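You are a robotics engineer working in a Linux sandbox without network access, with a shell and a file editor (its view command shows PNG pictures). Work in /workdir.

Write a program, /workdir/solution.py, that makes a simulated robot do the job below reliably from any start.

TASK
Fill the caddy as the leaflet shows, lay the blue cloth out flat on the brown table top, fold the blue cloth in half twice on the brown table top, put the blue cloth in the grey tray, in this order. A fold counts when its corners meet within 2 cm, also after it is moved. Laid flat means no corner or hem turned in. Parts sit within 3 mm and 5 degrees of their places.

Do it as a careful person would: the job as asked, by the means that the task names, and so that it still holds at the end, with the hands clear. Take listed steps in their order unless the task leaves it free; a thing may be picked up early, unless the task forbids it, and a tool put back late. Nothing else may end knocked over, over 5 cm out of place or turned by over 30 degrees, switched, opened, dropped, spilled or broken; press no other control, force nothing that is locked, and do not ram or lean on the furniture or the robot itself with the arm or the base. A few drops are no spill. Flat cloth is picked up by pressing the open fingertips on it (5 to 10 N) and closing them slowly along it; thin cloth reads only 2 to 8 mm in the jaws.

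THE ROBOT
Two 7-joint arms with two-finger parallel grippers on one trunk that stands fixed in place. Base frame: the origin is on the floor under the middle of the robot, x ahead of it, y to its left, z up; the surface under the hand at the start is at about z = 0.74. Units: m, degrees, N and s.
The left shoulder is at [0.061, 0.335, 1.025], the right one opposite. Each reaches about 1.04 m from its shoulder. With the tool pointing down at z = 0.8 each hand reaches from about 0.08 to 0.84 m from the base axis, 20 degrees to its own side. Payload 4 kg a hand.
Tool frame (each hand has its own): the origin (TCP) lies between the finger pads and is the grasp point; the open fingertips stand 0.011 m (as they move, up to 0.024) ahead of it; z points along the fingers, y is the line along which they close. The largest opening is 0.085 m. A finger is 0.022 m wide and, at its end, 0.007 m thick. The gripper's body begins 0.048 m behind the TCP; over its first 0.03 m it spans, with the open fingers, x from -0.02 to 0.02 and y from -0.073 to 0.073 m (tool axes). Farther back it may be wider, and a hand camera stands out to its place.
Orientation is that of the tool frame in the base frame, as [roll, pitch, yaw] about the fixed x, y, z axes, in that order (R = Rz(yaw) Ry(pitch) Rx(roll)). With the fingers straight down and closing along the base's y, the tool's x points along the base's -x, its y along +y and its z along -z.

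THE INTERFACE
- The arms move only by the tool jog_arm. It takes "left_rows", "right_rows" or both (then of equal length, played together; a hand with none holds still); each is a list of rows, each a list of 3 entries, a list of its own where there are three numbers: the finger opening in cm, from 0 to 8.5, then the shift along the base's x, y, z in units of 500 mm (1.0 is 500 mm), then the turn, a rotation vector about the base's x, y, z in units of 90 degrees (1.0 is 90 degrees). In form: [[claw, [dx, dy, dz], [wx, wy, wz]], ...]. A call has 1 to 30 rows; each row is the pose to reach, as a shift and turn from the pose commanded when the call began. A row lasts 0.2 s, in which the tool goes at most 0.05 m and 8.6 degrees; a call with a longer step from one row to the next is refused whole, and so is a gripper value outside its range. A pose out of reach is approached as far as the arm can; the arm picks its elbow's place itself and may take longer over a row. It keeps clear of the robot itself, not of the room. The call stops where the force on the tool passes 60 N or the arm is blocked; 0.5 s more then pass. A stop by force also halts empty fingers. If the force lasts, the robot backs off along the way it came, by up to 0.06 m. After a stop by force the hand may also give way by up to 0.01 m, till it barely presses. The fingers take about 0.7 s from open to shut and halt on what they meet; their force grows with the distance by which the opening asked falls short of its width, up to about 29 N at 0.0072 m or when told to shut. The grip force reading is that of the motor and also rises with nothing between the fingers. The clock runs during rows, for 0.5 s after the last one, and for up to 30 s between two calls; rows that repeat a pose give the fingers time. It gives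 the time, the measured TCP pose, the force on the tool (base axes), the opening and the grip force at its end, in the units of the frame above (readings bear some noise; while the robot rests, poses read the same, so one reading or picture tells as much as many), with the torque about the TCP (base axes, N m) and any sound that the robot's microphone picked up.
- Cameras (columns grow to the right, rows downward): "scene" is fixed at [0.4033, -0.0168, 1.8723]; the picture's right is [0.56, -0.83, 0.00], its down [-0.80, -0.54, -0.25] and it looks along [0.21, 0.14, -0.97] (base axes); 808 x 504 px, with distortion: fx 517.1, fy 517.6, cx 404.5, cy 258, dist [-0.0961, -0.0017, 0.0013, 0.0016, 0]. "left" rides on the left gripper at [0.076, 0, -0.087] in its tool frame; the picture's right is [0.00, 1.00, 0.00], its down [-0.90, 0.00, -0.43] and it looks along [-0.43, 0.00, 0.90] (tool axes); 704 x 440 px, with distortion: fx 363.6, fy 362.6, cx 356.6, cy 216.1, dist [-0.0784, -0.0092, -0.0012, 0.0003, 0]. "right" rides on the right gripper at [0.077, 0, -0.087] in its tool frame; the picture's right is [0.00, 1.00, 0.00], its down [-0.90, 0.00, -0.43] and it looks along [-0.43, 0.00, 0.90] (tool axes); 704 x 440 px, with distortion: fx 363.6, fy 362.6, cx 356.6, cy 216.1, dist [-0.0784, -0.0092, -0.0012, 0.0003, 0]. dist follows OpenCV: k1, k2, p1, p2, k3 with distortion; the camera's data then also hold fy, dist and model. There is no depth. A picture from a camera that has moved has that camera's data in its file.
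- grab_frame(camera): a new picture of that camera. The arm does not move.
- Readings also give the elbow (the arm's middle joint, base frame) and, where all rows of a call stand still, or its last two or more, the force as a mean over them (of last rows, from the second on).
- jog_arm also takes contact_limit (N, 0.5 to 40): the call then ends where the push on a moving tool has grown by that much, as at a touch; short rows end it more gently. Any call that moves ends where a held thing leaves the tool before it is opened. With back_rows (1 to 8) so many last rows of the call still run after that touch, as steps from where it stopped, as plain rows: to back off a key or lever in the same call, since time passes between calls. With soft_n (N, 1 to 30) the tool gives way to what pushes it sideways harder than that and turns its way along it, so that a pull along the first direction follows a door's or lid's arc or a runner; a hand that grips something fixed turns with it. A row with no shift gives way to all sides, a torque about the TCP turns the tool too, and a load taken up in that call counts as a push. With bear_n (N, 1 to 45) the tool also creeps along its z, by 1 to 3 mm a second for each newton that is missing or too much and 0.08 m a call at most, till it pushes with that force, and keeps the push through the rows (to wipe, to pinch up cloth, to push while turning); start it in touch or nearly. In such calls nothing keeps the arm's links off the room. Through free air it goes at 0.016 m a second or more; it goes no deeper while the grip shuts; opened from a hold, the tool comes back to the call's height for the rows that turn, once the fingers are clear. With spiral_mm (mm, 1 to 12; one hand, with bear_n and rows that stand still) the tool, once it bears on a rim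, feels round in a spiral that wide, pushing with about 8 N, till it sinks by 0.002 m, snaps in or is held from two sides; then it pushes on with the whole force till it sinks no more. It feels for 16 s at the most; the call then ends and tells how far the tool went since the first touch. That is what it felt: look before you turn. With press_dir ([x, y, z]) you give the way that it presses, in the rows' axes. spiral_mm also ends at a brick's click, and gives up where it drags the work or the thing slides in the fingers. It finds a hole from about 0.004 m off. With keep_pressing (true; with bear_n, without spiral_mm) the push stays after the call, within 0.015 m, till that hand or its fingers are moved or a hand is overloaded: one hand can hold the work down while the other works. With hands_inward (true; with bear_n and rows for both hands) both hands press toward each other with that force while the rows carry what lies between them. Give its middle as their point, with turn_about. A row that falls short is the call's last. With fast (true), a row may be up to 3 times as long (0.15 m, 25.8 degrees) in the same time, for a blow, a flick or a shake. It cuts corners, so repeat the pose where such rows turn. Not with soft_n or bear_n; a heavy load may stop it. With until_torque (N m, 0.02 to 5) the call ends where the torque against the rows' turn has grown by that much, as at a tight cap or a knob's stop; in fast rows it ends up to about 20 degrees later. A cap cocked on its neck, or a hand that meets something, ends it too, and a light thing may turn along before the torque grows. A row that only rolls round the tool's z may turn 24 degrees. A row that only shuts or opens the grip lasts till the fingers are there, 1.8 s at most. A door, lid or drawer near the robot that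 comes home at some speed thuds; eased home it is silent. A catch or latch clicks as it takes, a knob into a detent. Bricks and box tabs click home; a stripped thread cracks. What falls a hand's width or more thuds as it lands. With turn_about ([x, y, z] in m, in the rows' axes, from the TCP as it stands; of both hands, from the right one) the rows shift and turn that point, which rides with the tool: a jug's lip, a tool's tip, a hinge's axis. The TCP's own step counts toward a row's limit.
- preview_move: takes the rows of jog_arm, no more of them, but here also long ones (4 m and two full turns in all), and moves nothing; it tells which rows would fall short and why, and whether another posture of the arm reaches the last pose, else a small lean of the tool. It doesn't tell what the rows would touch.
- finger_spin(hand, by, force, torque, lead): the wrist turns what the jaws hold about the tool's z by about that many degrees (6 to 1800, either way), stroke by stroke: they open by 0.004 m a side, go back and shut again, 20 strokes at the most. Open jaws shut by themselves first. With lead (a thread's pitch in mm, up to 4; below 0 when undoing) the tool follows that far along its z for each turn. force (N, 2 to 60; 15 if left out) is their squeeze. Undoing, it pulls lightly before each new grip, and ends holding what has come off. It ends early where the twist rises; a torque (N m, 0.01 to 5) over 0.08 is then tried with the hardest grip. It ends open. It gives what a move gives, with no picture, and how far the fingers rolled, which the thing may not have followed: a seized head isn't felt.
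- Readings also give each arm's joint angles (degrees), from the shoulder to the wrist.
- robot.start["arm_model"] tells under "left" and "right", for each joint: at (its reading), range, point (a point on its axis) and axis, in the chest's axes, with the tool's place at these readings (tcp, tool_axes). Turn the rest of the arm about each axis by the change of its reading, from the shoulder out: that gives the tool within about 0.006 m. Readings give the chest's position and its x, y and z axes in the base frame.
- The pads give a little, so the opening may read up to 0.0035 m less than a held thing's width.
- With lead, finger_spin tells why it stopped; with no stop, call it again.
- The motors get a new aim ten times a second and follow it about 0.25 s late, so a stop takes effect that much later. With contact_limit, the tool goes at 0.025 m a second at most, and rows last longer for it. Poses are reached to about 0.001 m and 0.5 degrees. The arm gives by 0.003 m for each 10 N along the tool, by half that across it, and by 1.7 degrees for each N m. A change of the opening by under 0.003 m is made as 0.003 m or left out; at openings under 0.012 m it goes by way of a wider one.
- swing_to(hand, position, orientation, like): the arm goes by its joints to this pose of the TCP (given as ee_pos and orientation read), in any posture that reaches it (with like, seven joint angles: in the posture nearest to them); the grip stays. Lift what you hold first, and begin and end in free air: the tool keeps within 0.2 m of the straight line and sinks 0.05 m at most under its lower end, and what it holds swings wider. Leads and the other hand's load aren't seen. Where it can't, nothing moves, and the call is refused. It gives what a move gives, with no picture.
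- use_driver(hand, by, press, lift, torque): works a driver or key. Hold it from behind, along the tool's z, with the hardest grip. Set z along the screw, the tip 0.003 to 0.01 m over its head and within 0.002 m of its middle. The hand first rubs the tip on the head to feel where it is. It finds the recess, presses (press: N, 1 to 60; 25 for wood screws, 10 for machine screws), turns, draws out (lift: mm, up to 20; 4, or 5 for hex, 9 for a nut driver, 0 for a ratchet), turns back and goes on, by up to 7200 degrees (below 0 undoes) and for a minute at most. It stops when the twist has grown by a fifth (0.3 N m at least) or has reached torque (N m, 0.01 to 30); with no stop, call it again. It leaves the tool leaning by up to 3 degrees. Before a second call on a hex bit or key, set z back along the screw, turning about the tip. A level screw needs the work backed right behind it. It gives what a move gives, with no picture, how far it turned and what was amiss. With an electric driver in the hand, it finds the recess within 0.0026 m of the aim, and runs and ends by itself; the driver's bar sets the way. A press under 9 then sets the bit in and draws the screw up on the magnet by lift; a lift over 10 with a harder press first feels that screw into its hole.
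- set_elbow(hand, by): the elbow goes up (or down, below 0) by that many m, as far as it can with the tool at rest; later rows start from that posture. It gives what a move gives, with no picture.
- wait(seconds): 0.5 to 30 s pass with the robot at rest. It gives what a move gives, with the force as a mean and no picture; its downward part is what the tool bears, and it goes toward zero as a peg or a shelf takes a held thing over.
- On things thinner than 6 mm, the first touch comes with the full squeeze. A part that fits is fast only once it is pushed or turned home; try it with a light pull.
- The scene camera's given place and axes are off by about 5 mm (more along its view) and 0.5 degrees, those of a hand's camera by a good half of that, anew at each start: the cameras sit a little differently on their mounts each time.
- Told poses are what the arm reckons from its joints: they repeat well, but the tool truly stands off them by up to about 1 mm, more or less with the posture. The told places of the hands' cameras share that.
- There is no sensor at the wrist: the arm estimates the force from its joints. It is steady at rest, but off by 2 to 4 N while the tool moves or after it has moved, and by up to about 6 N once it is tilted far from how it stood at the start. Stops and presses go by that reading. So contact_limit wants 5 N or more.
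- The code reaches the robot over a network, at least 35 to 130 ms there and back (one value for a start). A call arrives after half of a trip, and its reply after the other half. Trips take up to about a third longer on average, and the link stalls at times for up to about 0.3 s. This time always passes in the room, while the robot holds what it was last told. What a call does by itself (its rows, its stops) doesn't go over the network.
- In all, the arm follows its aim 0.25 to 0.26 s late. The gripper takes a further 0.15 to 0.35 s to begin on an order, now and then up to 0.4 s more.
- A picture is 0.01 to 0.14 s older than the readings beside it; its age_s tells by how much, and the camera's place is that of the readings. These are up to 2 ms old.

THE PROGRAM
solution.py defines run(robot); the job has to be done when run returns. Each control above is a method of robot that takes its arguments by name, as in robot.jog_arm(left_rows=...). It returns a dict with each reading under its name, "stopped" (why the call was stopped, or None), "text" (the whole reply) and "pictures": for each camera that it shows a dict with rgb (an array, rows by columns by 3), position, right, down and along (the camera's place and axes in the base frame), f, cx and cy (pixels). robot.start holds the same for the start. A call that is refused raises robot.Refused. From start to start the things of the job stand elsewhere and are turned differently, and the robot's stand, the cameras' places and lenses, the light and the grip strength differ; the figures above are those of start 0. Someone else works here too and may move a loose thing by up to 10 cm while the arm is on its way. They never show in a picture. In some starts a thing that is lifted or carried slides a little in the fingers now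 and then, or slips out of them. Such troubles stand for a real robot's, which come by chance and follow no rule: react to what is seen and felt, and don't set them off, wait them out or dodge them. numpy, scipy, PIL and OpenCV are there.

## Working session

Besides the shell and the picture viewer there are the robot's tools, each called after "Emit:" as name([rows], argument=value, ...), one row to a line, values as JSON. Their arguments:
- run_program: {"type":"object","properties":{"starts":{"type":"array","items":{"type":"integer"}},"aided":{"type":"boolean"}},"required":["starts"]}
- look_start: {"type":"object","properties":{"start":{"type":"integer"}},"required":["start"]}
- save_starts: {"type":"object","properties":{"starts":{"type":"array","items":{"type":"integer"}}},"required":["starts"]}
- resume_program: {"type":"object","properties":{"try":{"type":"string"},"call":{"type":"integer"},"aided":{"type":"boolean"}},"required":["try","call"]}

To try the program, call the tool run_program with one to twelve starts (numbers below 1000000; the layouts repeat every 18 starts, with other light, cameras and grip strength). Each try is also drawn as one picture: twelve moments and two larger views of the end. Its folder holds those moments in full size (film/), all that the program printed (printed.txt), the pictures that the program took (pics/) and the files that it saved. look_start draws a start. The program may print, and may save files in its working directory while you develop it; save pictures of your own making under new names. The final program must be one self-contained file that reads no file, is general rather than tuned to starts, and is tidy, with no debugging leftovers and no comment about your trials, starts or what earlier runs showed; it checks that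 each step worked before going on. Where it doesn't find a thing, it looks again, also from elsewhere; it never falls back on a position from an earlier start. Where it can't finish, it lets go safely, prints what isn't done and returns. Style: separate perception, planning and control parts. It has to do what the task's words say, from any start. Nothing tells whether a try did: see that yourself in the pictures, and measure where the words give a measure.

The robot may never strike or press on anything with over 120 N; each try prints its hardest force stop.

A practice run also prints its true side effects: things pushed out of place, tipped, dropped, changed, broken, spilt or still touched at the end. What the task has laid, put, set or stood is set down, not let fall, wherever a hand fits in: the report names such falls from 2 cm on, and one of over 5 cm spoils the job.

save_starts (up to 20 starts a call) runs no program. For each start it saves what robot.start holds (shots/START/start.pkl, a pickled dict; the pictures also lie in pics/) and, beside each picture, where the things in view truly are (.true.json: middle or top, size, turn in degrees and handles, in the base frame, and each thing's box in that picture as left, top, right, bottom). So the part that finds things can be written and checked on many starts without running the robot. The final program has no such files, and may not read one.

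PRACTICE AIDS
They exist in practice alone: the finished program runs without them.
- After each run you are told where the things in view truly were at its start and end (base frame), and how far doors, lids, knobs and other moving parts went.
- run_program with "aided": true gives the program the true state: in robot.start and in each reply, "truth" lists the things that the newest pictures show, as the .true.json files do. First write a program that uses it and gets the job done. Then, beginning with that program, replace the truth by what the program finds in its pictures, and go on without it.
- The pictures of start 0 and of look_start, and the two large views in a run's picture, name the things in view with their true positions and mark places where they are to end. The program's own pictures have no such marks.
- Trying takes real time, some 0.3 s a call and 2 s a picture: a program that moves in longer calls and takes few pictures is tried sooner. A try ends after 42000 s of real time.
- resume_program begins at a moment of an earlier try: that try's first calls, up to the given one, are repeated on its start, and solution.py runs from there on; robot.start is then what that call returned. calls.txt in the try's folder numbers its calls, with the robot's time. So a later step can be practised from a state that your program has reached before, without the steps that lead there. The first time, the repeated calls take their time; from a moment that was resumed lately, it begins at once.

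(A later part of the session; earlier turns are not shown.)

View /workdir/tmp/a.png

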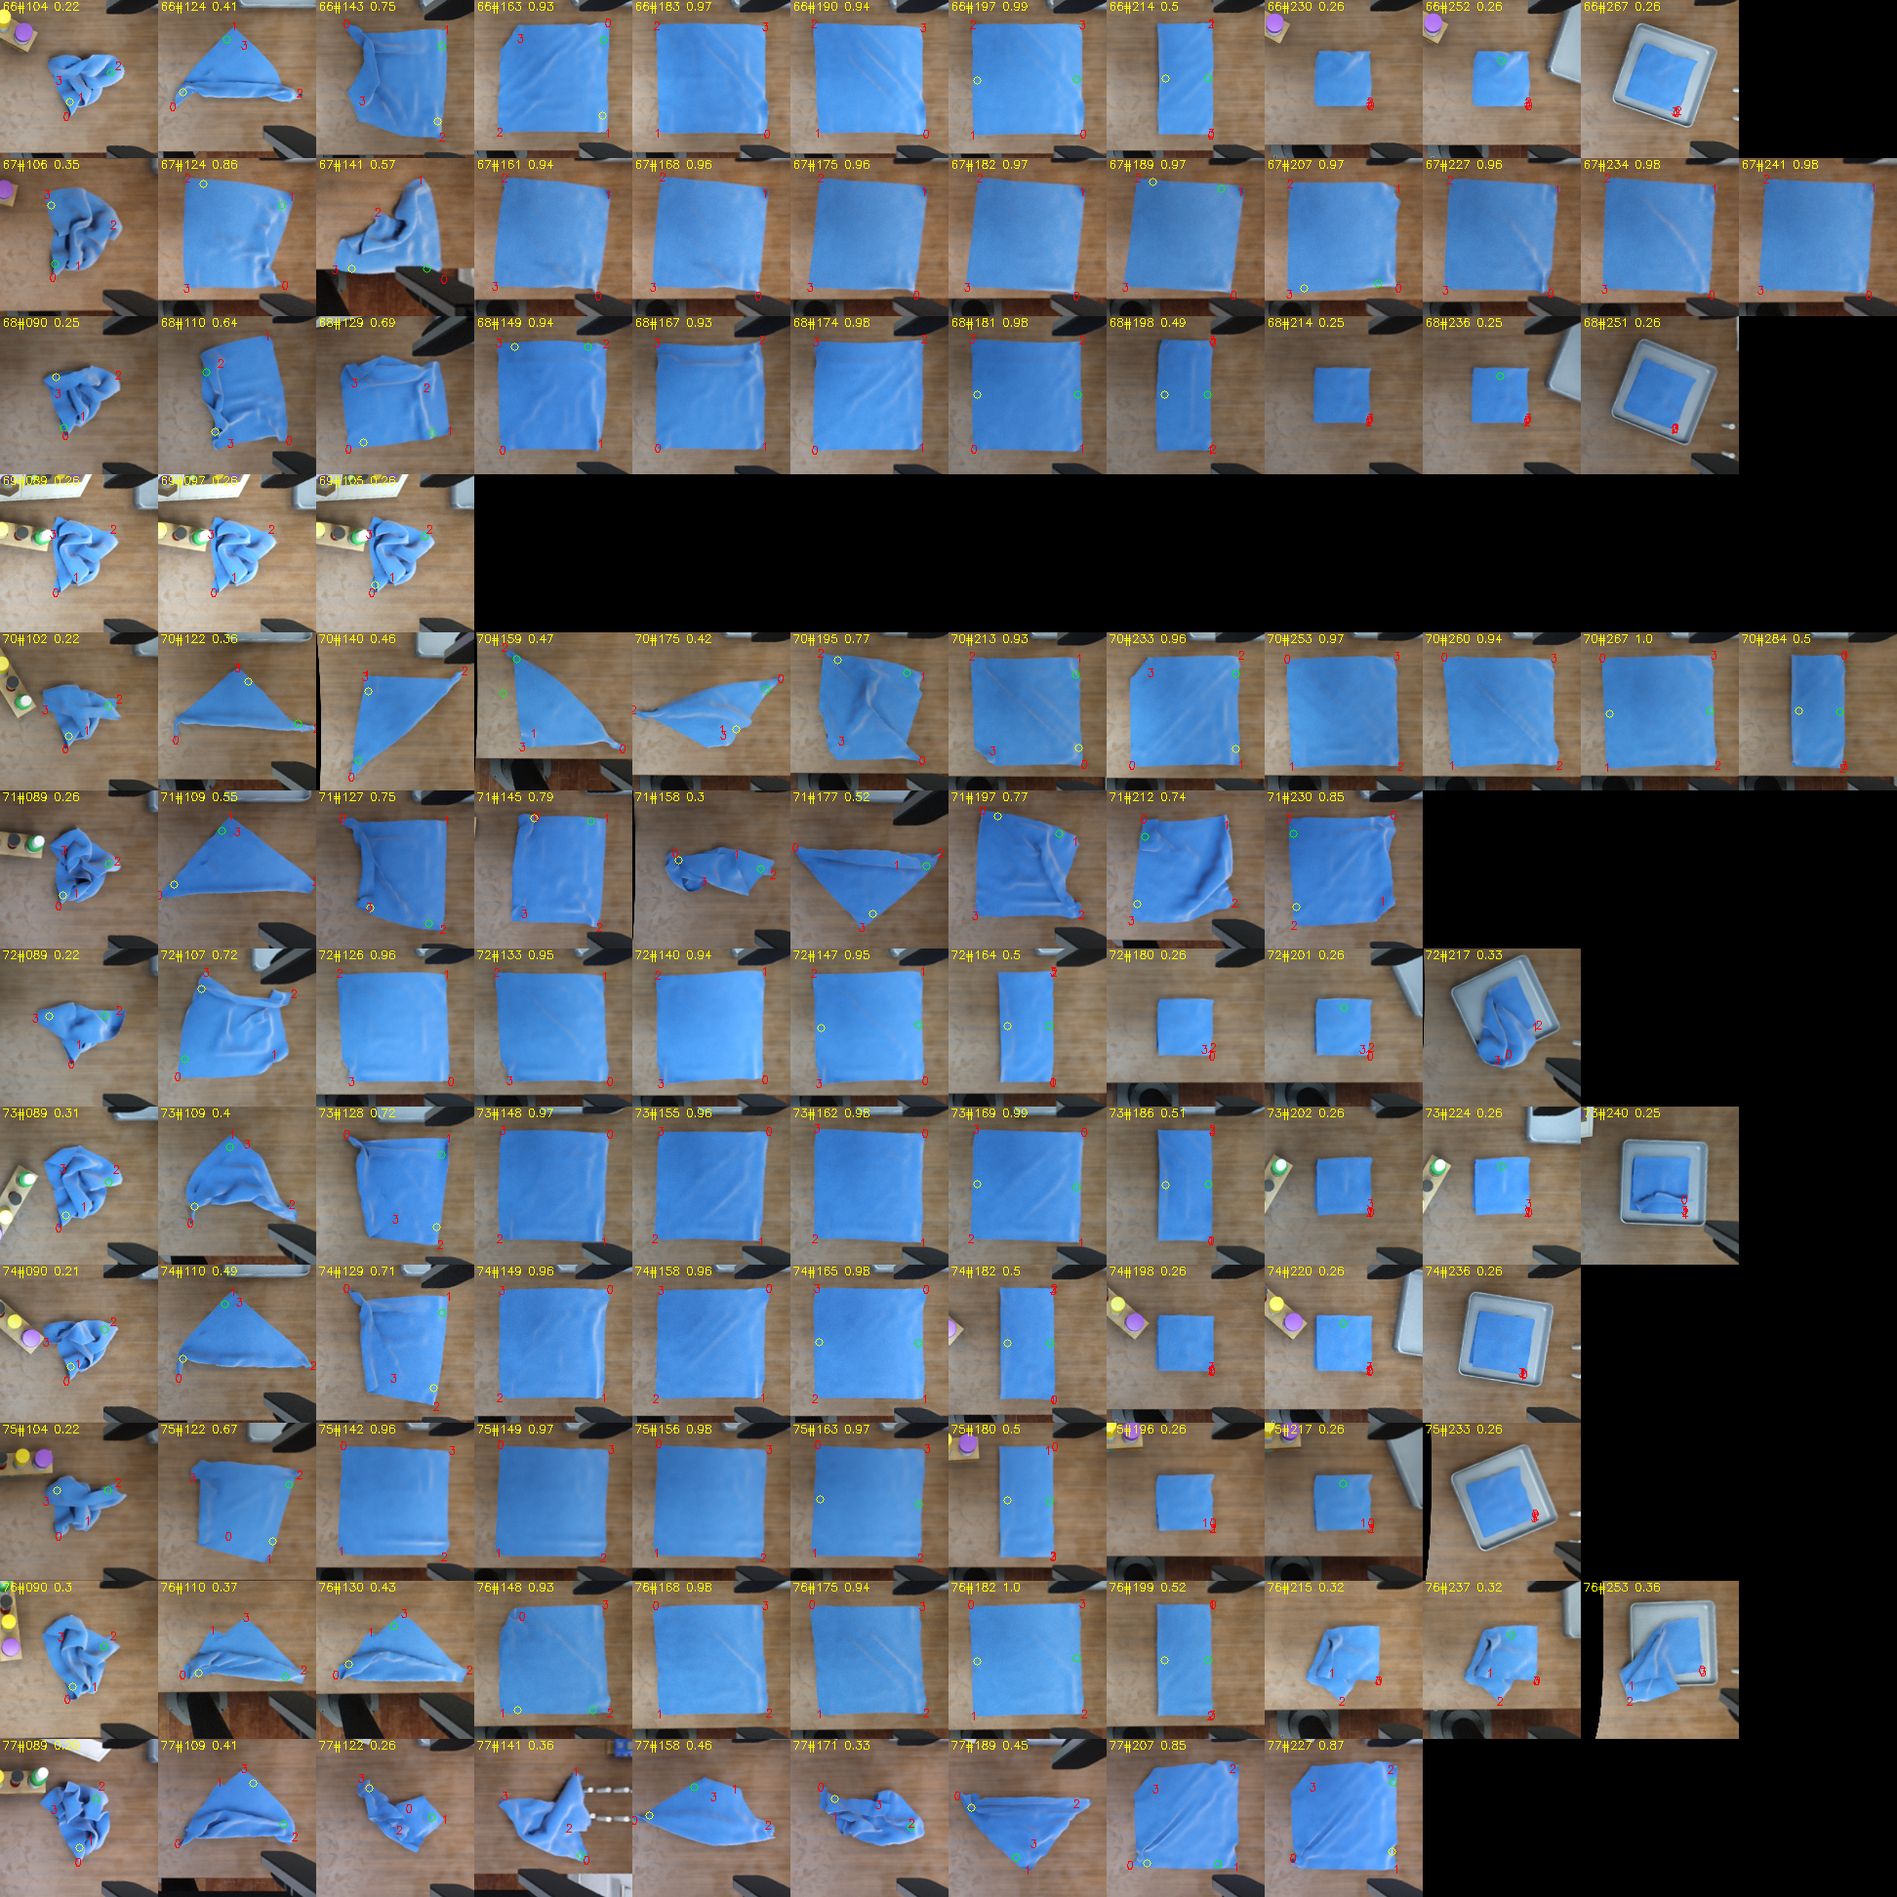

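```bash
cd /workdir; for s in 72 76 77; do echo == $s; grep -v -e mount runs/037_start$s/log.txt | sed -e 's/ sw\[[^]]*\]//' | cut -c1-200; done
```

```text
== 72
   plan_work_area WorkArea(near=0.36600000000000016, right=-0.34799999999999975, left=0.387000000000001)
LOOK sh 0.21 01:58 #90 t123 rt565 [[476,161,5],[530,139,1],[619,33,30],[599,256,1]] 0.22
  take #94  l:c3[13,-9,32]o2.8y-120 r:c2[20,0,15]o2.0y-243 01:57
  stretch #98 0.238 
  lay #100  l:c3[-2,-19,27]o2.8y-135 r:c2[20,0,14]o2.0y-225 
LOOK sh 0.72  #108 t154 rt1047 [[431,145,1],[491,-110,1],[652,-164,5],[709,71,10]] 0.72
  take #113  l:c3[-8,-1,12]o1.7y-295 r:c0[-14,11,32]o2.5y-276 
  stretch #117 0.207 
  lay #119  l:c3[-9,0,13]o1.7y-180 r:c0[-12,14,27]o2.5y-180 
LOOK sh 0.97 L[292,265,284,283] d[410,385] g[(5,83),(-2,107),(3,92),(4,98)] D414,382 S[287,286,290,265] #127 t188 rt1464 [[377,-146,2],[664,-136,1],[667,150,1],[379,119,1]] 0.96
   plan_pull 0 10
LOOK sh 0.96 L[267,279,287,293] d[378,417] g[(0,109),(7,84),(5,96),(6,77)] D420,379 S[283,289,292,267] #134 t200 rt1561 [[379,-145,1],[662,-133,1],[672,156,5],[382,122,1]] 0.95
   plan_pull 0 18
LOOK sh 0.96 L[290,274,286,286] d[396,406] g[(3,84),(3,90),(5,88),(6,90)] D399,408 S[288,286,290,277] #141 t212 rt1659 [[387,-140,1],[675,-140,1],[665,146,3],[375,137,2]] 0.94
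   plan_pull 0 8
LOOK sh 0.99 L[295,280,289,286] d[408,406] g[(4,84),(3,91),(3,90),(2,97)] D411,407 S[290,289,294,283] #148 t224 rt1758 [[384,-146,1],[674,-139,1],[669,150,5],[375,137,2]] 0.95
  take #153  l:[-133,125,132,-131]o2.0 r:[-132,126,131,-132]o2.0 
  lay #158  l:[128,128,133,131]o2.0 r:[129,129,132,130]o2.0 01:2 23:4
LOOK sh 0.51 L[295,136,295,144] d[325,328] g[(1,90),(3,88),(2,95),(3,87)] 01:2 23:4 #165 t253 rt2059 [[374,-99,1],[376,-100,1],[667,-103,3],[670,-101,3]] 0.5
  take #169  l:[-129,-126,118,129]o6.7 r:[130,127,-117,-128]o3.6 01:3 23:15
  lay #174  l:[-132,-130,-111,-116]o6.7 r:[133,131,112,117]o3.6 01:5 02:21 03:27 12:20 13:23 23:25
LOOK sh 0.27 L[142,147,142,148] d[207,203] g[(5,89),(2,96),(2,95),(1,100)] 01:5 02:21 03:26 12:20 13:21 23:24 #181 t278 rt2355 [[415,16,1],[418,20,3],[436,12,1],[432,36,1]] 0.26
LOOK sh 0.26 L[143,146,143,147] d[206,203] g[(5,90),(2,95),(1,96),(1,99)] 01:5 02:21 03:26 12:20 13:21 23:24 #202 t311 rt2475 [[415,16,1],[418,20,3],[436,12,1],[432,36,1]] 0.26
  take #207  r:[-143,-130,-122,-125]o2.0 01:13 02:22 03:26 12:10 13:20 23:24
  lay #211  r:[-168,-131,-132,-167]o2.0 03:61 12:12
LOOK sh 0.35 03:61 12:12 #218 t335 rt2720 [[536,-176,1],[609,-245,6],[613,-256,6],[520,-143,50]] 0.33
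END 03:61 12:12 #225 t346 rt2761 [[536,-176,1],[609,-245,6],[613,-256,6],[520,-143,50]] 0.33
== 76
   plan_work_area WorkArea(near=0.36600000000000016, right=-0.4019999999999998, left=0.2520000000000008)
LOOK sh 0.30 01:80 #91 t143 rt626 [[445,133,7],[479,61,1],[615,13,1],[612,153,16]] 0.3
  take #96  l:c0[22,11,35]o2.7y-356 r:c2[28,-2,32]o3.5y-217 01:64
  stretch #100 0.268 
  lay #102  l:c0[22,12,31]o2.7y-361 r:c2[12,-1,29]o3.2y-299 
LOOK sh 0.37  #111 t182 rt1189 [[387,156,1],[507,74,8],[398,-168,1],[539,-14,2]] 0.37
  take #116  l:c0[3,11,31]o3.2y-353 r:c2[-4,41,35]o1.9y-184 
  stretch #120 0.253 
  lay #122  l:c0[3,13,27]o3.2y-360 r:c2[-5,42,21]o2.4y-180 
LOOK sh 0.44  #131 t216 rt1589 [[391,155,1],[505,63,8],[405,-200,1],[556,-26,2]] 0.43
  take #135  l:c0[24,-15,27]o1.9y-133 r:c3[11,11,33]o1.9y-139 13:72
  stretch #139 0.198 
  lay #141  l:c0[-18,16,28]o1.9y-180 r:c3[10,14,27]o1.9y-180 
LOOK sh 0.95 L[278,287,288,240] d[378,393] g[(5,117),(5,94),(2,91),(1,98)] D349,397 S[263,287,288,224] #149 t246 rt1939 [[634,82,1],[376,135,1],[375,-152,5],[663,-140,1]] 0.93
  take #154  l:c1[11,10,34]o2.4y-361 r:c2[-11,11,34]o2.4y-177 
  stretch #158 0.207 
  lay #160  l:c1[11,14,27]o2.4y-360 r:c2[-7,14,27]o2.4y-180 
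LOOK sh 0.99 L[285,291,284,289] d[412,401] g[(0,97),(4,95),(4,87),(1,98)] D416,404 S[289,291,286,293] #169 t281 rt2222 [[669,155,1],[380,144,1],[383,-147,3],[669,-138,4]] 0.98
   plan_pull 0 10
LOOK sh 0.97 L[289,283,286,291] d[416,395] g[(2,92),(5,89),(6,79),(0,98)] D419,397 S[293,285,284,293] #176 t294 rt2301 [[674,160,1],[382,141,1],[385,-144,6],[669,-133,4]] 0.94
   plan_pull 1 12
LOOK sh 1.02 L[292,293,294,292] d[415,414] g[(1,94),(4,89),(5,85),(0,96)] D418,417 S[295,295,294,296] #183 t306 rt2365 [[673,157,1],[378,151,1],[383,-144,4],[677,-139,5]] 1.0
  take #188  l:[132,-131,-131,131]o2.4 r:[133,-130,-131,131]o1.9 
  lay #193  l:[134,133,129,133]o2.4 r:[134,133,129,133]o1.9 01:1 23:8
LOOK sh 0.52 L[299,137,296,142] d[329,328] g[(1,91),(4,90),(4,91),(2,93)] 01:1 23:8 #200 t338 rt2689 [[666,-105,2],[666,-104,1],[369,-99,1],[371,-103,8]] 0.52
  take #204  l:[133,137,-134,-131]o2.4 r:[-133,-137,134,131]o1.9 01:6 23:7
  lay #209  l:[-133,-114,-184,-133]o2.4 r:[133,112,182,133]o1.9 03:4 12:74
LOOK sh 0.33 L[191,143,144,141] d[241,192] g[(11,79),(1,93),(2,93),(3,121)] 03:4 12:79 #216 t363 rt3048 [[418,-57,1],[437,67,1],[362,42,1],[418,-55,5]] 0.32
LOOK sh 0.33 L[190,144,145,140] d[241,193] g[(10,80),(1,94),(2,96),(3,121)] 03:4 12:79 #238 t399 rt3179 [[418,-57,1],[437,67,1],[362,42,1],[418,-55,5]] 0.32
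  take #243  r:[-130,-99,-177,-131]o1.9 03:5
  lay #247  r:[-125,-161,-203,-128]o1.9 03:3 12:43
LOOK sh 0.38 L[85,216,149,251] d[225,290] g[(3,117),(1,105),(6,92),(9,85)] 03:3 12:42 #254 t423 rt3378 [[567,-319,5],[527,-131,1],[485,-125,1],[564,-320,5]] 0.36
END 03:3 12:42 #261 t435 rt3441 [[567,-319,5],[527,-131,1],[485,-125,1],[564,-320,5]] 0.36
== 77
   plan_work_area WorkArea(near=0.33, right=-0.44999999999999984, left=0.1500000000000007)
LOOK sh 0.26 01:67 #90 t132 rt585 [[410,61,11],[467,27,1],[615,-1,1],[551,126,8]] 0.26
  take #95  l:c0[30,-2,16]o2.9y-359 r:c2[12,2,21]o4.5y-204 01:56
  stretch #99 0.261 13:64
  lay #101  l:c0[29,-1,17]o2.6y-375 r:c2[12,1,20]o3.8y-311 13:75
LOOK sh 0.41 13:73 #110 t171 rt1144 [[336,43,10],[499,-69,1],[353,-269,4],[535,-133,3]] 0.41
  take #114  l:c3[14,-12,32]o2.6y-220 r:c2[2,0,20]o3.2y-313 
PRINT cloth: the left arm fell short; looking again
LOOK sh 0.26 02:67 #123 t196 rt1473 [[508,-103,1],[480,-200,1],[451,-77,25],[589,26,1]] 0.26
  take #127  l:c3[18,-4,28]o3.5y-151 r:c1[16,6,33]o1.6y-272 02:66
  stretch #132 0.397 02:47
  lay #134  l:[141,276,171,104]o0.0 r:c1[-5,-11,27]o1.6y-225 
LOOK sh 0.36  #142 t231 rt1946 [[279,-418,9],[516,-390,1],[364,-372,7],[449,-200,1]] 0.36
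  take #146  r:c0[12,1,11]o2.6y-317 
  lay #151  r:c0[9,-1,11]o2.6y-90 13:64
LOOK sh 0.46 13:60 #159 t270 rt2320 [[461,97,13],[543,-172,1],[447,-261,1],[523,-115,1]] 0.46
  take #163  l:c0[32,-13,17]o2.6y-156 r:c3[-44,15,32]o2.6y-151 13:63
PRINT cloth: the left arm fell short; looking again
LOOK sh 0.33  #172 t296 rt2607 [[552,47,8],[474,10,1],[456,-195,1],[507,-106,1]] 0.33
  take #176  l:c0[18,-16,26]o6.7y-212 r:c2[-18,1,25]o3.2y-289 01:73
  stretch #180 0.312 
  lay #182  l:c0[23,-15,16]o2.9y-180 r:c2[-17,1,26]o3.5y-225 13:77
LOOK sh 0.46 13:74 #190 t328 rt3025 [[540,49,11],[342,-137,19],[520,-267,1],[413,-154,10]] 0.45
  take #194  l:c0[-15,-12,21]o2.6y-245 r:c1[1,20,33]o1.9y-221 13:55
  stretch #198 0.214 
  lay #200  l:c0[-4,-16,14]o2.6y-180 r:c1[2,21,27]o1.9y-180 
LOOK sh 0.87 D378,300 S[284,264,214,216] #208 t359 rt3369 [[341,67,11],[336,-217,11],[600,-208,18],[545,-2,1]] 0.85
  take #213  l:c0[0,19,26]o2.6y-364 r:c1[-10,12,34]o1.9y-178 
  stretch #217 0.192 
  lay #219  l:c0[-19,-1,27]o2.6y-360 r:c1[-11,15,27]o1.9y-180 
LOOK sh 0.90 D354,310 S[276,266,214,197] #228 t395 rt3722 [[370,58,1],[343,-217,5],[608,-203,18],[560,5,1]] 0.87
  take #233  l:c1[8,14,31]o2.6y-267 r:c2[2,8,23]o1.9y-85 
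  stretch #237 0.191 
  lay #239  l:c1[7,15,28]o2.6y-360 r:c2[-3,5,26]o1.9y-180 
PRINT not done: lay the cloth flat, fold it twice, put it in the tray (the cloth does not come to lie flat)
```

```bash
cd /workdir; for s in 66 67 68 73 74 75; do echo == $s; grep -v -e mount runs/037_start$s/log.txt | sed -e 's/ rt[0-9]* \[\[.*\]\]//' | cut -c1-170; done; ls -la --time-style=full-iso runs/037_start*/log.txt | awk '{print $7,$9}'; ls -la --time-style=full-iso solution.py
```

```text
== 66
   plan_work_area WorkArea(near=0.33, right=-0.44699999999999984, left=0.18300000000000072)
LOOK sh 0.21 01:66 13:75 #105 t143 0.22
  take #110  l:c0[31,12,4]o2.0y-361 r:c2[14,-8,23]o2.3y-233 01:62 13:78
  stretch #114 0.299 13:55
  lay #116  l:c0[31,11,4]o2.0y-364 r:c2[6,-16,25]o2.9y-315 13:56
LOOK sh 0.40 13:57 #125 t179 0.41
  take #129  l:c0[-36,-8,-1]o2.3y-210 r:c1[10,12,33]o2.0y-136 13:59
  stretch #133 0.189 
  lay #135  l:c0[-36,-5,4]o2.0y-315 r:c1[10,15,26]o2.0y-180 
LOOK sh 0.76  #144 t210 0.75
  take #149  l:c2[14,10,31]o2.0y-271 r:c1[-12,11,34]o2.3y-89 
  stretch #153 0.206 
  lay #155  l:c2[12,11,28]o2.0y-360 r:c1[-13,14,28]o2.3y-180 
LOOK sh 0.95 D412,342 S[292,289,256,239] #164 t248 0.93
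  take #169  l:c1[12,12,33]o2.0y-270 r:c0[-11,11,33]o2.0y-93 
  stretch #173 0.206 
  lay #175  l:c1[10,14,27]o2.0y-360 r:c0[-13,14,27]o2.0y-180 
LOOK sh 0.98 L[287,285,284,285] d[410,397] g[(4,90),(3,91),(7,79),(2,99)] sw[2,3,2,7] D412,402 S[291,286,289,286] #184 t284 0.97
   plan_pull 0 10
LOOK sh 0.97 L[292,281,283,284] d[415,391] g[(5,85),(4,91),(10,71),(3,97)] sw[4,3,5,5] D418,395 S[287,291,289,283] #191 t296 0.94
   plan_pull 1 13
LOOK sh 1.01 L[296,287,290,286] d[411,409] g[(4,90),(3,89),(6,80),(3,95)] sw[5,2,3,5] D414,412 S[294,294,290,291] #198 t308 0.99
  take #203  l:[-130,-131,129,128]o2.0 r:[-130,-131,129,128]o2.0 
  lay #208  l:[129,132,130,129]o2.0 r:[130,133,131,130]o2.0 03:5 12:12
LOOK sh 0.51 L[297,137,295,139] d[327,326] g[(3,88),(5,89),(3,95),(3,92)] sw[6,2,7,2] 03:5 12:12 #215 t336 0.5
  take #219  l:[-132,130,127,-125]o3.2 r:[131,-131,-128,124]o4.1 03:7 12:10
  lay #224  l:[-132,-131,-122,-128]o3.5 r:[133,132,123,129]o4.1 01:7 02:10 03:5 12:10 13:5 23:6
LOOK sh 0.25 L[143,140,132,141] d[196,198] g[(6,88),(4,89),(9,86),(6,91)] sw[4,5,5,5] 01:7 02:10 03:5 12:10 13:5 23:6 #231 t361 0.26
LOOK sh 0.25 L[143,140,132,143] d[196,198] g[(7,87),(3,90),(10,84),(4,95)] sw[3,5,5,7] 01:7 02:10 03:5 12:10 13:5 23:6 #253 t394 0.26
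  take #258  r:[-126,-126,-117,-124]o2.3 01:7 02:10 03:5 12:10 13:5 23:7
  lay #262  r:[-133,-126,-125,-130]o2.3 01:7 02:8 03:6 12:5 13:6 23:10
LOOK sh 0.28 L[148,143,144,152] d[208,207] g[(5,91),(7,94),(6,91),(6,92)] sw[6,8,6,8] 01:7 02:9 03:5 12:5 13:6 23:11 #268 t417 0.26
END 01:7 02:9 03:5 12:5 13:6 23:11 #275 t428 0.26
== 67
   plan_work_area WorkArea(near=0.36300000000000016, right=-0.3989999999999998, left=0.21900000000000075)
LOOK sh 0.35 L[211,125,149,163] d[215,238] g[(5,90),(2,83),(7,121),(7,119)] sw[14,14,23,26] 01:75 #107 t150 0.35
  take #111  l:c3[-9,-10,34]o2.0y-258 r:c0[-7,24,34]o2.9y-271 01:70
  stretch #115 0.179 
  lay #117  l:c3[-10,-14,27]o2.0y-180 r:c0[-3,28,27]o2.9y-180 
LOOK sh 0.86 L[254,240,279,294] d[371,380] g[(3,91),(4,63),(13,89),(2,86)] sw[12,27,12,7] D387,373 S[237,285,294,263] #125 t181 0.86
  take #129  l:c2[8,-13,32]o2.0y-187 r:c1[25,-23,26]o1.2y-243 
  stretch #133 0.240 
  STOP 135 stopped in row 20 (right hand): the held thing left the tool; the commanded pose is now the measured one
PRINT cloth: stopped in row 20 (right hand): the held thing left the tool; the commanded pose is now the measured one; looking again
LOOK sh 0.53  #142 t216 0.57
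  take #147  l:c3[8,11,35]o2.0y-370 r:c0[-34,11,24]o2.0y-185 
  stretch #151 0.205 
  lay #153  l:c3[7,15,28]o2.0y-360 r:c0[-33,13,21]o2.0y-180 
LOOK sh 0.95 L[275,281,270,290] d[390,399] g[(3,90),(-4,106),(11,103),(2,92)] sw[12,17,6,5] D401,389 S[272,278,290,278] #162 t252 0.94
   plan_pull 1 10
LOOK sh 0.97 L[280,282,271,294] d[390,406] g[(3,88),(0,92),(11,102),(2,90)] sw[11,16,5,5] D408,389 S[275,277,295,281] #169 t265 0.96
   plan_pull 0 10
LOOK sh 0.97 L[281,269,273,291] d[400,387] g[(4,85),(4,97),(13,95),(1,92)] sw[7,16,6,2] D403,399 S[277,279,294,285] #176 t277 0.96
   plan_pull 1 9
LOOK sh 0.98 L[289,287,271,291] d[398,407] g[(4,85),(-3,92),(13,96),(2,91)] sw[5,15,5,2] D406,397 S[277,276,293,292] #183 t290 0.97
   plan_pull 0 7
LOOK sh 0.97 L[287,288,270,290] d[400,402] g[(3,86),(-2,84),(12,97),(1,93)] sw[7,16,4,2] D402,399 S[276,277,292,289] #190 t303 0.97
  take #194  l:c2[8,-12,32]o2.0y-185 r:c1[8,22,22]o2.0y-186 
  stretch #198 0.191 
  lay #200  l:c2[7,-15,27]o2.0y-180 r:c1[-13,24,27]o2.0y-180 
LOOK sh 0.97 L[287,254,285,290] d[400,389] g[(2,87),(4,99),(1,121),(5,93)] sw[8,7,13,2] D402,404 S[266,288,294,292] #208 t332 0.97
  take #213  l:c3[11,10,35]o2.3y-357 r:c0[-21,15,33]o2.0y-174 
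  stretch #217 0.208 
  lay #219  l:c3[12,14,28]o2.3y-360 r:c0[-17,13,22]o2.0y-180 
LOOK sh 0.98 L[276,280,283,291] d[397,402] g[(3,90),(3,94),(10,91),(4,95)] sw[3,9,8,3] D402,401 S[276,287,294,279] #228 t366 0.96
   plan_pull 1 10
LOOK sh 1.00 L[287,285,284,295] d[396,417] g[(3,90),(4,86),(8,96),(2,90)] sw[3,8,6,3] D417,399 S[283,288,296,288] #235 t378 0.98
   plan_pull 0 12
LOOK sh 1.00 L[288,289,283,292] d[405,410] g[(3,91),(3,92),(8,95),(2,90)] sw[3,10,6,3] D412,408 S[287,287,295,290] #242 t390 0.98
   plan_pull 0 6
LOOK sh 1.01 L[288,288,282,295] d[405,410] g[(4,88),(3,88),(10,92),(4,88)] sw[4,10,6,5] D411,408 S[285,286,296,291] #249 t402 0.99
  take #253  l:c2[6,-11,33]o1.6y-183 r:c1[8,25,29]o2.3y-184 
  stretch #257 0.192 
  lay #259  l:c2[6,-13,28]o1.6y-180 r:c1[-6,26,21]o2.3y-180 
LOOK sh 0.99 L[290,290,281,281] d[405,403] g[(2,92),(3,89),(3,94),(4,102)] sw[2,5,7,7] D411,406 S[284,284,294,293] #267 t433 0.98
   plan_pull 0 10
LOOK sh 0.99 L[295,286,281,284] d[414,396] g[(4,86),(2,92),(5,88),(4,103)] sw[2,2,8,6] D419,399 S[286,287,297,289] #274 t446 0.98
   plan_pull 1 11
LOOK sh 1.01 L[295,289,286,282] d[410,405] g[(3,90),(3,88),(4,94),(5,101)] sw[2,2,12,4] D416,408 S[287,287,297,294] #281 t459 1.0
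  take #286  l:[-133,122,129,-134]o2.0 r:[-133,122,130,-133]o2.0 
  lay #291  l:[129,122,128,130]o2.0 r:[130,123,127,129]o2.0 01:22 23:5
LOOK sh 0.50 L[292,139,295,130] d[321,325] g[(11,89),(1,92),(2,100),(3,89)] sw[11,2,6,4] 01:22 23:4 #298 t494 0.5
  take #302  l:[-130,-119,132,133]o2.3 r:[130,119,-132,-133]o3.2 01:22 23:3
  lay #307  l:[-131,-124,-122,-132]o2.3 r:[132,125,123,133]o3.6 01:23 02:9 03:3 12:24 13:23 23:11
LOOK sh 0.26 L[144,139,140,146] d[201,201] g[(2,93),(8,87),(5,93),(2,93)] sw[6,4,5,4] 01:22 02:9 03:3 12:23 13:22 23:11 #314 t517 0.27
LOOK sh 0.26 L[140,140,146,142] d[200,201] g[(9,87),(3,94),(2,92),(1,95)] sw[5,4,3,6] 01:22 02:9 03:3 12:23 13:22 23:11 #336 t554 0.27
  take #341  r:[-129,-122,-121,-130]o2.3 01:22 02:8 03:3 12:22 13:22 23:10
  lay #345  r:[-132,-128,-127,-134]o2.3 01:20 02:7 03:5 12:23 13:18 23:10
LOOK sh 0.29 L[151,146,147,148] d[210,208] g[(7,89),(7,89),(4,94),(6,91)] sw[7,5,5,6] 01:20 02:7 03:5 12:23 13:18 23:10 #352 t578 0.26
END 01:20 02:7 03:5 12:23 13:18 23:10 #359 t589 0.26
== 68
   plan_work_area WorkArea(near=0.33, right=-0.3989999999999998, left=0.34200000000000086)
LOOK sh 0.24 01:70 #91 t129 0.25
  take #96  l:c3[-9,27,21]o2.0y-266 r:c0[19,-1,19]o1.5y-6 01:69
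  stretch #100 0.156 
  lay #102  l:c3[-5,30,24]o2.5y-225 r:c0[19,0,17]o1.5y9 
LOOK sh 0.65 L[259,194,284,184] d[326,335] g[(3,111),(12,70),(11,61),(8,95)] sw[13,17,16,10]  #111 t174 0.64
  take #116  l:c3[-27,-22,20]o2.0y-85 r:c2[-36,11,30]o3.5y-89 
  stretch #120 0.191 
  lay #122  l:c3[-37,-16,22]o2.0y-180 r:c2[-49,-16,15]o2.7y-180 
LOOK sh 0.70 L[218,273,188,252] d[328,335] g[(13,89),(2,87),(8,96),(4,103)] sw[12,9,9,22]  #130 t209 0.69
  take #135  l:c0[15,2,33]o2.0y-353 r:c1[-10,12,31]o2.0y-165 
  stretch #139 0.206 
  lay #141  l:c0[7,6,29]o2.0y-360 r:c1[3,8,26]o2.0y-180 
LOOK sh 0.96 L[285,249,281,285] d[384,393] g[(2,92),(3,90),(3,111),(6,96)] sw[5,4,19,11] D395,384 S[264,267,286,286] #150 t244 0.94
  take #154  l:c3[11,-14,32]o2.0y-176 r:c2[19,2,31]o2.5y-186 
  stretch #158 0.197 
  lay #160  l:c3[10,-15,26]o2.0y-180 r:c2[21,2,27]o2.5y-180 
LOOK sh 0.94 L[278,283,285,277] d[394,399] g[(5,84),(2,92),(7,90),(-1,86)] sw[5,5,9,10] D400,398 S[285,284,279,280] #168 t277 0.93
   plan_pull 1 10
LOOK sh 0.99 L[285,285,289,288] d[397,414] g[(6,82),(7,83),(6,91),(2,86)] sw[4,5,5,4] D417,400 S[286,289,291,289] #175 t289 0.98
   plan_pull 0 10
LOOK sh 1.00 L[285,288,290,292] d[407,411] g[(2,92),(7,89),(0,89),(5,83)] sw[4,4,3,4] D410,414 S[288,290,294,293] #182 t302 0.98
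  take #187  l:[-129,-126,131,127]o2.0 r:[-128,-126,131,128]o2.0 
  lay #192  l:[129,125,133,128]o2.0 r:[127,124,132,126]o2.0 03:5 12:9
LOOK sh 0.50 L[140,293,126,299] d[330,320] g[(5,86),(2,90),(3,90),(9,93)] sw[2,4,2,13] 03:6 12:9 #199 t332 0.49
  take #203  l:[127,-130,-126,131]o4.0 r:[-127,130,126,-131]o4.0 03:4 12:10
  lay #208  l:[-127,-133,-132,-125]o4.0 r:[127,133,132,125]o4.5 01:8 02:8 03:2 12:7 13:10 23:10
LOOK sh 0.25 L[144,145,141,142] d[200,204] g[(3,93),(2,90),(4,89),(3,91)] sw[3,3,3,4] 01:7 02:7 03:4 12:6 13:11 23:10 #215 t358 0.25
LOOK sh 0.25 L[144,144,142,142] d[200,205] g[(3,94),(2,89),(4,88),(2,91)] sw[3,2,3,3] 01:7 02:7 03:4 12:6 13:11 23:10 #237 t393 0.25
  take #242  r:[-123,-130,-128,-121]o3.2 01:9 02:7 03:2 12:7 13:11 23:9
  lay #246  r:[-128,-136,-133,-131]o3.2 01:9 02:6 03:4 12:8 13:7 23:7
LOOK sh 0.29 L[149,150,147,152] d[213,210] g[(6,90),(8,90),(6,90),(7,91)] sw[6,7,5,7] 01:9 02:5 03:4 12:7 13:7 23:6 #252 t416 0.26
END 01:9 02:5 03:4 12:7 13:7 23:6 #271 t449 0.26
== 73
   plan_work_area WorkArea(near=0.33, right=-0.35099999999999976, left=0.18600000000000072)
LOOK sh 0.30  #90 t135 0.31
  take #95  l:c0[26,2,26]o2.3y-359 r:c2[0,2,32]o2.3y-124 01:68
  stretch #99 0.221 13:48
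  lay #101  l:c0[22,1,21]o2.3y-372 r:c2[7,14,27]o2.3y-135 13:47
LOOK sh 0.40 13:46 #110 t169 0.4
  take #114  l:c0[-34,0,17]o2.3y-179 r:c1[15,0,9]o2.1y-175 13:33
  stretch #118 0.227 
  lay #120  l:c0[-31,-5,18]o2.3y-315 r:c1[19,0,11]o1.6y-225 
LOOK sh 0.73  #129 t202 0.72
  take #134  l:c2[15,12,25]o2.1y-280 r:c1[-19,11,32]o2.1y-89 
  stretch #138 0.206 
  lay #140  l:c2[12,10,29]o2.1y-360 r:c1[-20,14,27]o2.1y-180 
LOOK sh 0.99 L[275,287,286,289] d[405,399] g[(3,93),(1,93),(5,84),(2,97)] sw[3,3,7,8] D406,403 S[288,278,290,287] #149 t237 0.97
   plan_pull 0 10
LOOK sh 0.98 L[282,290,287,288] d[416,394] g[(2,90),(0,98),(9,78),(3,94)] sw[4,3,4,4] D417,398 S[293,284,287,288] #156 t249 0.96
   plan_pull 1 12
LOOK sh 1.00 L[287,288,287,287] d[402,411] g[(4,94),(1,92),(7,84),(4,92)] sw[5,2,4,5] D406,415 S[291,290,292,288] #163 t262 0.98
   plan_pull 0 7
LOOK sh 1.01 L[289,293,288,287] d[410,408] g[(1,97),(0,93),(5,85),(5,90)] sw[4,2,3,4] D415,411 S[294,293,291,289] #170 t274 0.99
  take #175  l:[131,-130,-131,129]o2.1 r:[130,-132,-131,129]o2.1 
  lay #180  l:[133,131,133,133]o2.1 r:[131,129,134,134]o2.1 01:4 23:6
LOOK sh 0.51 L[140,295,140,298] d[329,326] g[(4,85),(6,85),(1,92),(2,89)] sw[2,5,1,4] 01:4 23:6 #187 t302 0.51
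  take #191  l:[-129,-131,129,115]o3.7 r:[130,132,-128,-114]o2.8 01:3 23:14
  lay #196  l:[-131,-133,-131,-108]o3.7 r:[131,133,131,108]o2.8 01:2 02:5 03:23 12:5 13:25 23:24
LOOK sh 0.26 L[144,141,146,142] d[200,205] g[(3,98),(8,87),(5,87),(6,87)] sw[8,2,4,6] 01:3 02:6 03:24 12:4 13:25 23:23 #203 t329 0.26
LOOK sh 0.26 L[143,140,148,143] d[201,206] g[(3,96),(8,86),(5,86),(5,86)] sw[7,1,5,4] 01:3 02:6 03:24 12:4 13:25 23:23 #225 t362 0.26
  take #230  r:[-131,-134,-133,-110]o3.9 01:4 02:7 03:21 12:5 13:24 23:23
  lay #234  r:[-96,-136,-131,-126]o3.9 01:49 02:46 03:42 12:5 13:11 23:7
LOOK sh 0.30 L[151,148,150,142] d[211,208] g[(5,100),(5,97),(9,89),(11,92)] sw[10,9,11,8] 01:49 02:45 03:42 12:6 13:11 23:6 #241 t385 0.25
END 01:4 02:3 03:8 12:5 13:11 23:7 #260 t417 0.26
== 74
   plan_work_area WorkArea(near=0.33, right=-0.3989999999999998, left=0.13800000000000068)
LOOK sh 0.21 01:57 #91 t140 0.21
  take #96  l:c1[-13,-5,36]o2.4y-363 r:c2[23,0,25]o2.4y-226 01:53
  stretch #100 0.309 13:35
  lay #102  l:c0[38,-4,20]o2.4y-369 r:c2[24,-1,25]o2.9y-315 13:33
LOOK sh 0.49 13:34 #111 t179 0.49
  take #115  l:c0[-41,-9,19]o2.4y-192 r:c3[-26,20,5]o2.4y-134 13:44
  stretch #119 0.197 
  lay #121  l:c0[-43,-9,17]o2.4y-315 r:c1[8,14,27]o2.4y-180 
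LOOK sh 0.71  #130 t213 0.71
  take #135  l:c2[15,8,33]o2.0y-282 r:c1[-12,12,33]o2.4y-94 
  stretch #139 0.206 
  lay #141  l:c2[12,12,28]o2.0y-360 r:c1[-13,15,27]o2.0y-180 
LOOK sh 0.97 L[273,287,286,284] d[407,392] g[(5,93),(5,91),(2,86),(3,99)] sw[6,4,8,6] D412,397 S[289,278,288,289] #150 t249 0.96
   plan_pull 0 10
LOOK sh 0.98 L[283,293,284,287] d[418,393] g[(4,86),(3,93),(4,80),(3,99)] sw[3,2,3,5] D421,397 S[291,287,289,289] #159 t267 0.96
   plan_pull 1 14
LOOK sh 1.01 L[290,292,289,292] d[412,410] g[(3,90),(5,87),(2,88),(3,97)] sw[4,2,3,6] D415,413 S[292,293,294,292] #166 t280 0.98
  take #171  l:[130,-130,-131,130]o2.0 r:[129,-131,-132,129]o2.0 
  lay #176  l:[133,129,133,130]o2.0 r:[133,129,133,130]o2.0 01:8 23:7
LOOK sh 0.51 L[300,137,300,136] d[330,329] g[(5,87),(4,84),(4,87),(2,93)] sw[4,3,6,1] 01:7 23:7 #183 t310 0.5
  take #187  l:[-133,-132,132,127]o3.5 r:[134,133,-131,-126]o4.0 01:7 23:7
  lay #192  l:[-135,-136,-132,-123]o4.0 r:[135,136,132,123]o4.0 01:9 02:10 03:16 12:4 13:13 23:9
LOOK sh 0.26 L[149,145,142,137] d[201,204] g[(9,86),(3,88),(2,92),(5,88)] sw[9,3,3,4] 01:9 02:10 03:16 12:4 13:12 23:8 #199 t338 0.26
LOOK sh 0.26 L[149,144,144,136] d[202,203] g[(9,86),(3,89),(2,92),(6,88)] sw[9,3,5,3] 01:9 02:10 03:16 12:4 13:12 23:8 #221 t377 0.26
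  take #226  r:[-132,-133,-129,-121]o2.9 01:10 02:11 03:16 12:4 13:12 23:8
  lay #230  r:[-136,-138,-132,-131]o2.9 01:9 02:7 03:11 12:6 13:7 23:5
LOOK sh 0.30 L[149,151,149,147] d[211,211] g[(12,87),(8,90),(8,89),(8,91)] sw[11,8,8,8] 01:9 02:7 03:11 12:6 13:7 23:5 #237 t403 0.26
END 01:9 02:7 03:11 12:6 13:7 23:5 #244 t415 0.26
== 75
   plan_work_area WorkArea(near=0.36300000000000016, right=-0.45299999999999985, left=0.09600000000000064)
LOOK sh 0.21  #105 t148 0.22
  take #109  l:c3[16,-27,29]o2.8y-98 r:c2[17,0,16]o2.8y-211 
  stretch #113 0.231 
  lay #115  l:c3[8,-31,23]o3.2y-135 r:c2[17,-1,15]o2.8y-225 
LOOK sh 0.67  #123 t178 0.67
  take #128  l:c1[8,18,21]o2.0y-288 r:c2[-13,2,31]o1.6y-112 
  stretch #132 0.226 
  lay #134  l:c1[2,24,21]o2.0y-360 r:c2[-12,-12,28]o1.6y-180 
LOOK sh 0.97 L[277,277,283,285] d[397,397] g[(8,93),(5,98),(3,92),(2,88)] sw[7,9,5,7] D400,398 S[283,273,283,289] #143 t216 0.96
   plan_pull 0 10
LOOK sh 0.99 L[278,286,289,289] d[404,403] g[(6,96),(3,97),(3,94),(1,89)] sw[5,8,6,7] D406,406 S[288,277,290,293] #150 t229 0.97
   plan_pull 1 4
LOOK sh 1.00 L[284,286,291,289] d[404,410] g[(6,97),(2,94),(5,90),(1,88)] sw[7,5,7,6] D411,406 S[290,282,291,293] #157 t242 0.98
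   plan_pull 0 6
LOOK sh 0.99 L[281,288,288,289] d[405,406] g[(8,92),(2,96),(4,92),(1,87)] sw[7,6,5,7] D408,407 S[289,281,291,291] #164 t255 0.97
  take #169  l:[131,-126,-129,128]o2.0 r:[131,-126,-129,129]o2.0 
  lay #174  l:[133,116,129,130]o2.0 r:[135,118,129,130]o2.0 01:19 23:2
LOOK sh 0.51 L[300,139,292,146] d[327,330] g[(1,87),(3,85),(4,91),(4,88)] sw[4,3,4,4] 01:19 23:2 #181 t285 0.5
  take #185  l:[119,107,-128,-129]o3.2 r:[-119,-107,128,129]o3.6 01:21 23:2
  lay #190  l:[-115,-116,-131,-130]o3.6 r:[115,116,131,130]o3.6 01:23 02:16 03:16 12:26 13:24 23:4
LOOK sh 0.26 L[146,141,144,143] d[201,205] g[(3,92),(7,85),(5,89),(3,85)] sw[7,1,5,1] 01:23 02:16 03:16 12:26 13:24 23:4 #197 t312 0.26
LOOK sh 0.26 L[146,142,141,144] d[202,204] g[(3,93),(7,86),(4,92),(3,86)] sw[7,2,4,2] 01:23 02:16 03:16 12:26 13:24 23:4 #218 t348 0.26
  take #223  r:[-109,-112,-125,-123]o4.0 01:23 02:16 03:15 12:25 13:22 23:4
  lay #227  r:[-127,-132,-133,-135]o4.0 01:8 02:6 03:12 12:5 13:5 23:8
LOOK sh 0.28 L[150,154,146,151] d[211,214] g[(6,88),(3,90),(7,88),(6,87)] sw[4,7,5,4] 01:9 02:6 03:11 12:5 13:4 23:7 #234 t376 0.26
END 01:9 02:6 03:11 12:5 13:4 23:7 #241 t388 0.26
14:56:47.311799330 runs/037_start66/log.txt
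15:07:05.071825386 runs/037_start67/log.txt
15:00:52.323809664 runs/037_start68/log.txt
14:14:03.103691176 runs/037_start69/log.txt
15:13:43.535505256 runs/037_start70/log.txt
15:00:50.030067813 runs/037_start71/log.txt
14:43:32.931765825 runs/037_start72/log.txt
14:52:25.163788273 runs/037_start73/log.txt
14:51:03.351784823 runs/037_start74/log.txt
14:46:08.859772401 runs/037_start75/log.txt
14:54:54.623794577 runs/037_start76/log.txt
15:03:20.911815932 runs/037_start77/log.txt
-rw-r--r-- 1 agent agent 95075 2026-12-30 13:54:47.766249063 +0000 solution.py
```

```bash
cd /workdir; sed -n '91,94p;110,114p' runs/037_start69/calls.txt | cut -c1-260; ls runs/037_start69 | head -8; ls runs/037_start69 | tail -12; cat dev/lib.py; cat dev/o.py; cat dev/mock.py
```

```text
91 132.0 s jog_arm
92 134.6 s jog_arm
93 139.9 s jog_arm
94 141.5 s jog_arm
110 184.8 s jog_arm
111 184.9 s grab_frame
112 185.0 s grab_frame
113 188.6 s jog_arm
114 189.4 s jog_arm
calls.txt
film
film.png
log.txt
p003l_survey.pkl
p004r_survey.pkl
p006l_survey.pkl
p007r_survey.pkl
p087r_look.pkl
p089l_look.pkl
p090r_look.pkl
p097l_look.pkl
p098r_look.pkl
p105l_look.pkl
p106r_look.pkl
p111l_snap.pkl
p112r_snap.pkl
pics
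printed.txt
solution.py
import glob,pickle,sys,os
for _f in sorted(glob.glob('/workdir/src/[0-5]*.py')): exec(compile(open(_f).read(),_f,'exec'))
def load(f):
    p,T,R=pickle.load(open(f,'rb')); return p,T,R
def rpose(R,h): return pose_of(R[h+'_ee_pos'],Rotation.from_euler('xyz',R[h+'_orientation'],degrees=True),-180)
S12=[1,2,3,4,5,7,8,9,10,13,14,17]
import re,json
def mounts(d):
    M={h:np.zeros(6) for h in HANDS}
    for l in open(d+'/log.txt'):
        m=re.match(r'mount (\w+) \[(.*)\]',l)
        if m: M[m[1]]=np.array(m[2].split(),float)/1000
    if int(os.path.basename(d)[:3])<=17:
        if d not in _MC:
            _MC[d]={}
            for h in HANDS:
                L=[load(f) for f in sorted(glob.glob(d+f'/p*{h[0]}_dev_survey.pkl'))[:3]]; _MC[d][h]=find_mount([l[0] for l in L],rpose(L[-1][2],h),L[-1][2][h+'_opening'])
        return _MC[d]
    return M
_MC={}
def vw(f):
    p,T,R=load(f); h='left' if os.path.basename(f)[4]=='l' else 'right'; return View(p,mounts(os.path.dirname(f))[h],R[h+'_opening']),T,R
D18=[f'runs/016_start{s}' for s in(1,3,7,9,10,14)]+[f'runs/017_start{s}' for s in(18,20,22,23,24,26,29,30,31,33,34,35)]
def survey(d):
    L=[vw(f) for f in sorted(glob.glob(d+'/p*survey.pkl'))[:6]]; return [l[0] for l in L],L[-1][1]
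np.set_printoptions(precision=2,suppress=True,linewidth=170)
# o.py out cols half res files... : ortho views round the cloth with true corners
exec(open('/workdir/dev/lib.py').read()); sys.path.insert(0,'dev'); import vis
def ortho(f,half,res,c=None):
    v,T,R=vw(f); t=T['blue cloth']; c=np.array(t['centre'][:2]) if c is None else c
    g=Grid(c-half,c+half,res); im=v.sample(v.rgb,g.level(.742))[::-1,::-1,::-1].clip(0,255).astype(np.uint8).copy()
    px=lambda q:(int(round((c[1]+half-q[1])/res))-1,int(round((c[0]+half-q[0])/res))-1)
    for k,q in enumerate(t['own_corners']):
        q=np.array(q); a=px(v.origin+(q-v.origin)*(.742-v.origin[2])/(q[2]-v.origin[2])); cv2.circle(im,a,3,(0,0,255),1); cv2.putText(im,str(k),(a[0]+5,a[1]-5),0,0.45,(0,255,255),1)
    d=f.split('/'); cv2.putText(im,f"{d[-2][:3]}/{d[-2][9:]} {d[-1][1:5]} {t['lies_open']}",(3,14),0,0.45,(255,255,255),1); return im
if __name__=='__main__':
    cv2.imwrite(sys.argv[1],vis.grid([ortho(f,float(sys.argv[3]),float(sys.argv[4])) for f in sys.argv[5:]],int(sys.argv[2])))
exec(open('/workdir/dev/lib.py').read())
for _f in sorted(glob.glob('/workdir/src/[6-9]*.py')): exec(compile(open(_f).read(),_f,'exec'))
MOST=globals().get('MOST',8)
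class Mock:
    class Refused(Exception): pass
    def __init__(s):
        s.P={h:RESTING[h] for h in HANDS}; s.o={h:.085 for h in HANDS}; s.t=0; s.start=s.read(); s.lean=0
    def read(s,stopped=None):
        r={'stopped':stopped,'t':s.t}
        for h,p in s.P.items():
            j=(p.yaw-free_yaw(h,p.pos))*(1 if h=='right' else -1)
            r.update({h+'_ee_pos':p.pos.copy(),h+'_orientation':p.rotation.as_euler('xyz',degrees=True),h+'_joint angles':[0]*6+[j],h+'_opening':s.o[h],h+'_force':[0,0,0]})
        return r
    def jog_arm(s,left_rows=None,right_rows=None,fast=False,contact_limit=None,**k):
        R={h:r for h,r in(('left',left_rows),('right',right_rows)) if r}; base=dict(s.P); n=len(list(R.values())[0]); assert n<=30 and all(len(r)==n for r in R.values())
        for i in range(n):
            for h,r in R.items():
                c,d,w=r[i]; assert 0<=c<=8.5; b=base[h]; q=pose_of(b.pos+np.array(d)*.5,Rotation.from_rotvec(np.array(w)*90,degrees=True)*b.rotation,s.P[h].yaw); f=3 if fast else 1
                assert norm(q.pos-s.P[h].pos)<=.05*f and (q.rotation*s.P[h].rotation.inv()).magnitude()<=math.radians(8.6*f),(h,i,q,s.P[h])
                s.P[h]=q; s.o[h]=max(c/100,.002); s.lean=max(s.lean,norm(q.lean))
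                if abs(q.yaw-free_yaw(h,q.pos))>153: print('   yaw limit',h,q.pos,q.yaw)
            s.t+=.2
            if gap_between_hands(*s.P.values())<0.004: print('   hands near',s.P)
            if contact_limit==5 and norm(s.P['left'].xy-s.P['right'].xy)>getattr(s,'taut',.27): s.t+=.5; return s.read('force')
        s.t+=.5; return s.read()
def stored(a):
    b=a.replace('l_','r_'); n=int(a.split('/p')[-1][:3]); b=b.replace(f'/p{n:03d}',f'/p{n+1:03d}'); (va,T,_),(vb,T,_)=vw(a),vw(b); return find_cloth([va,vb],T['blue cloth']['centre'][:2])
```

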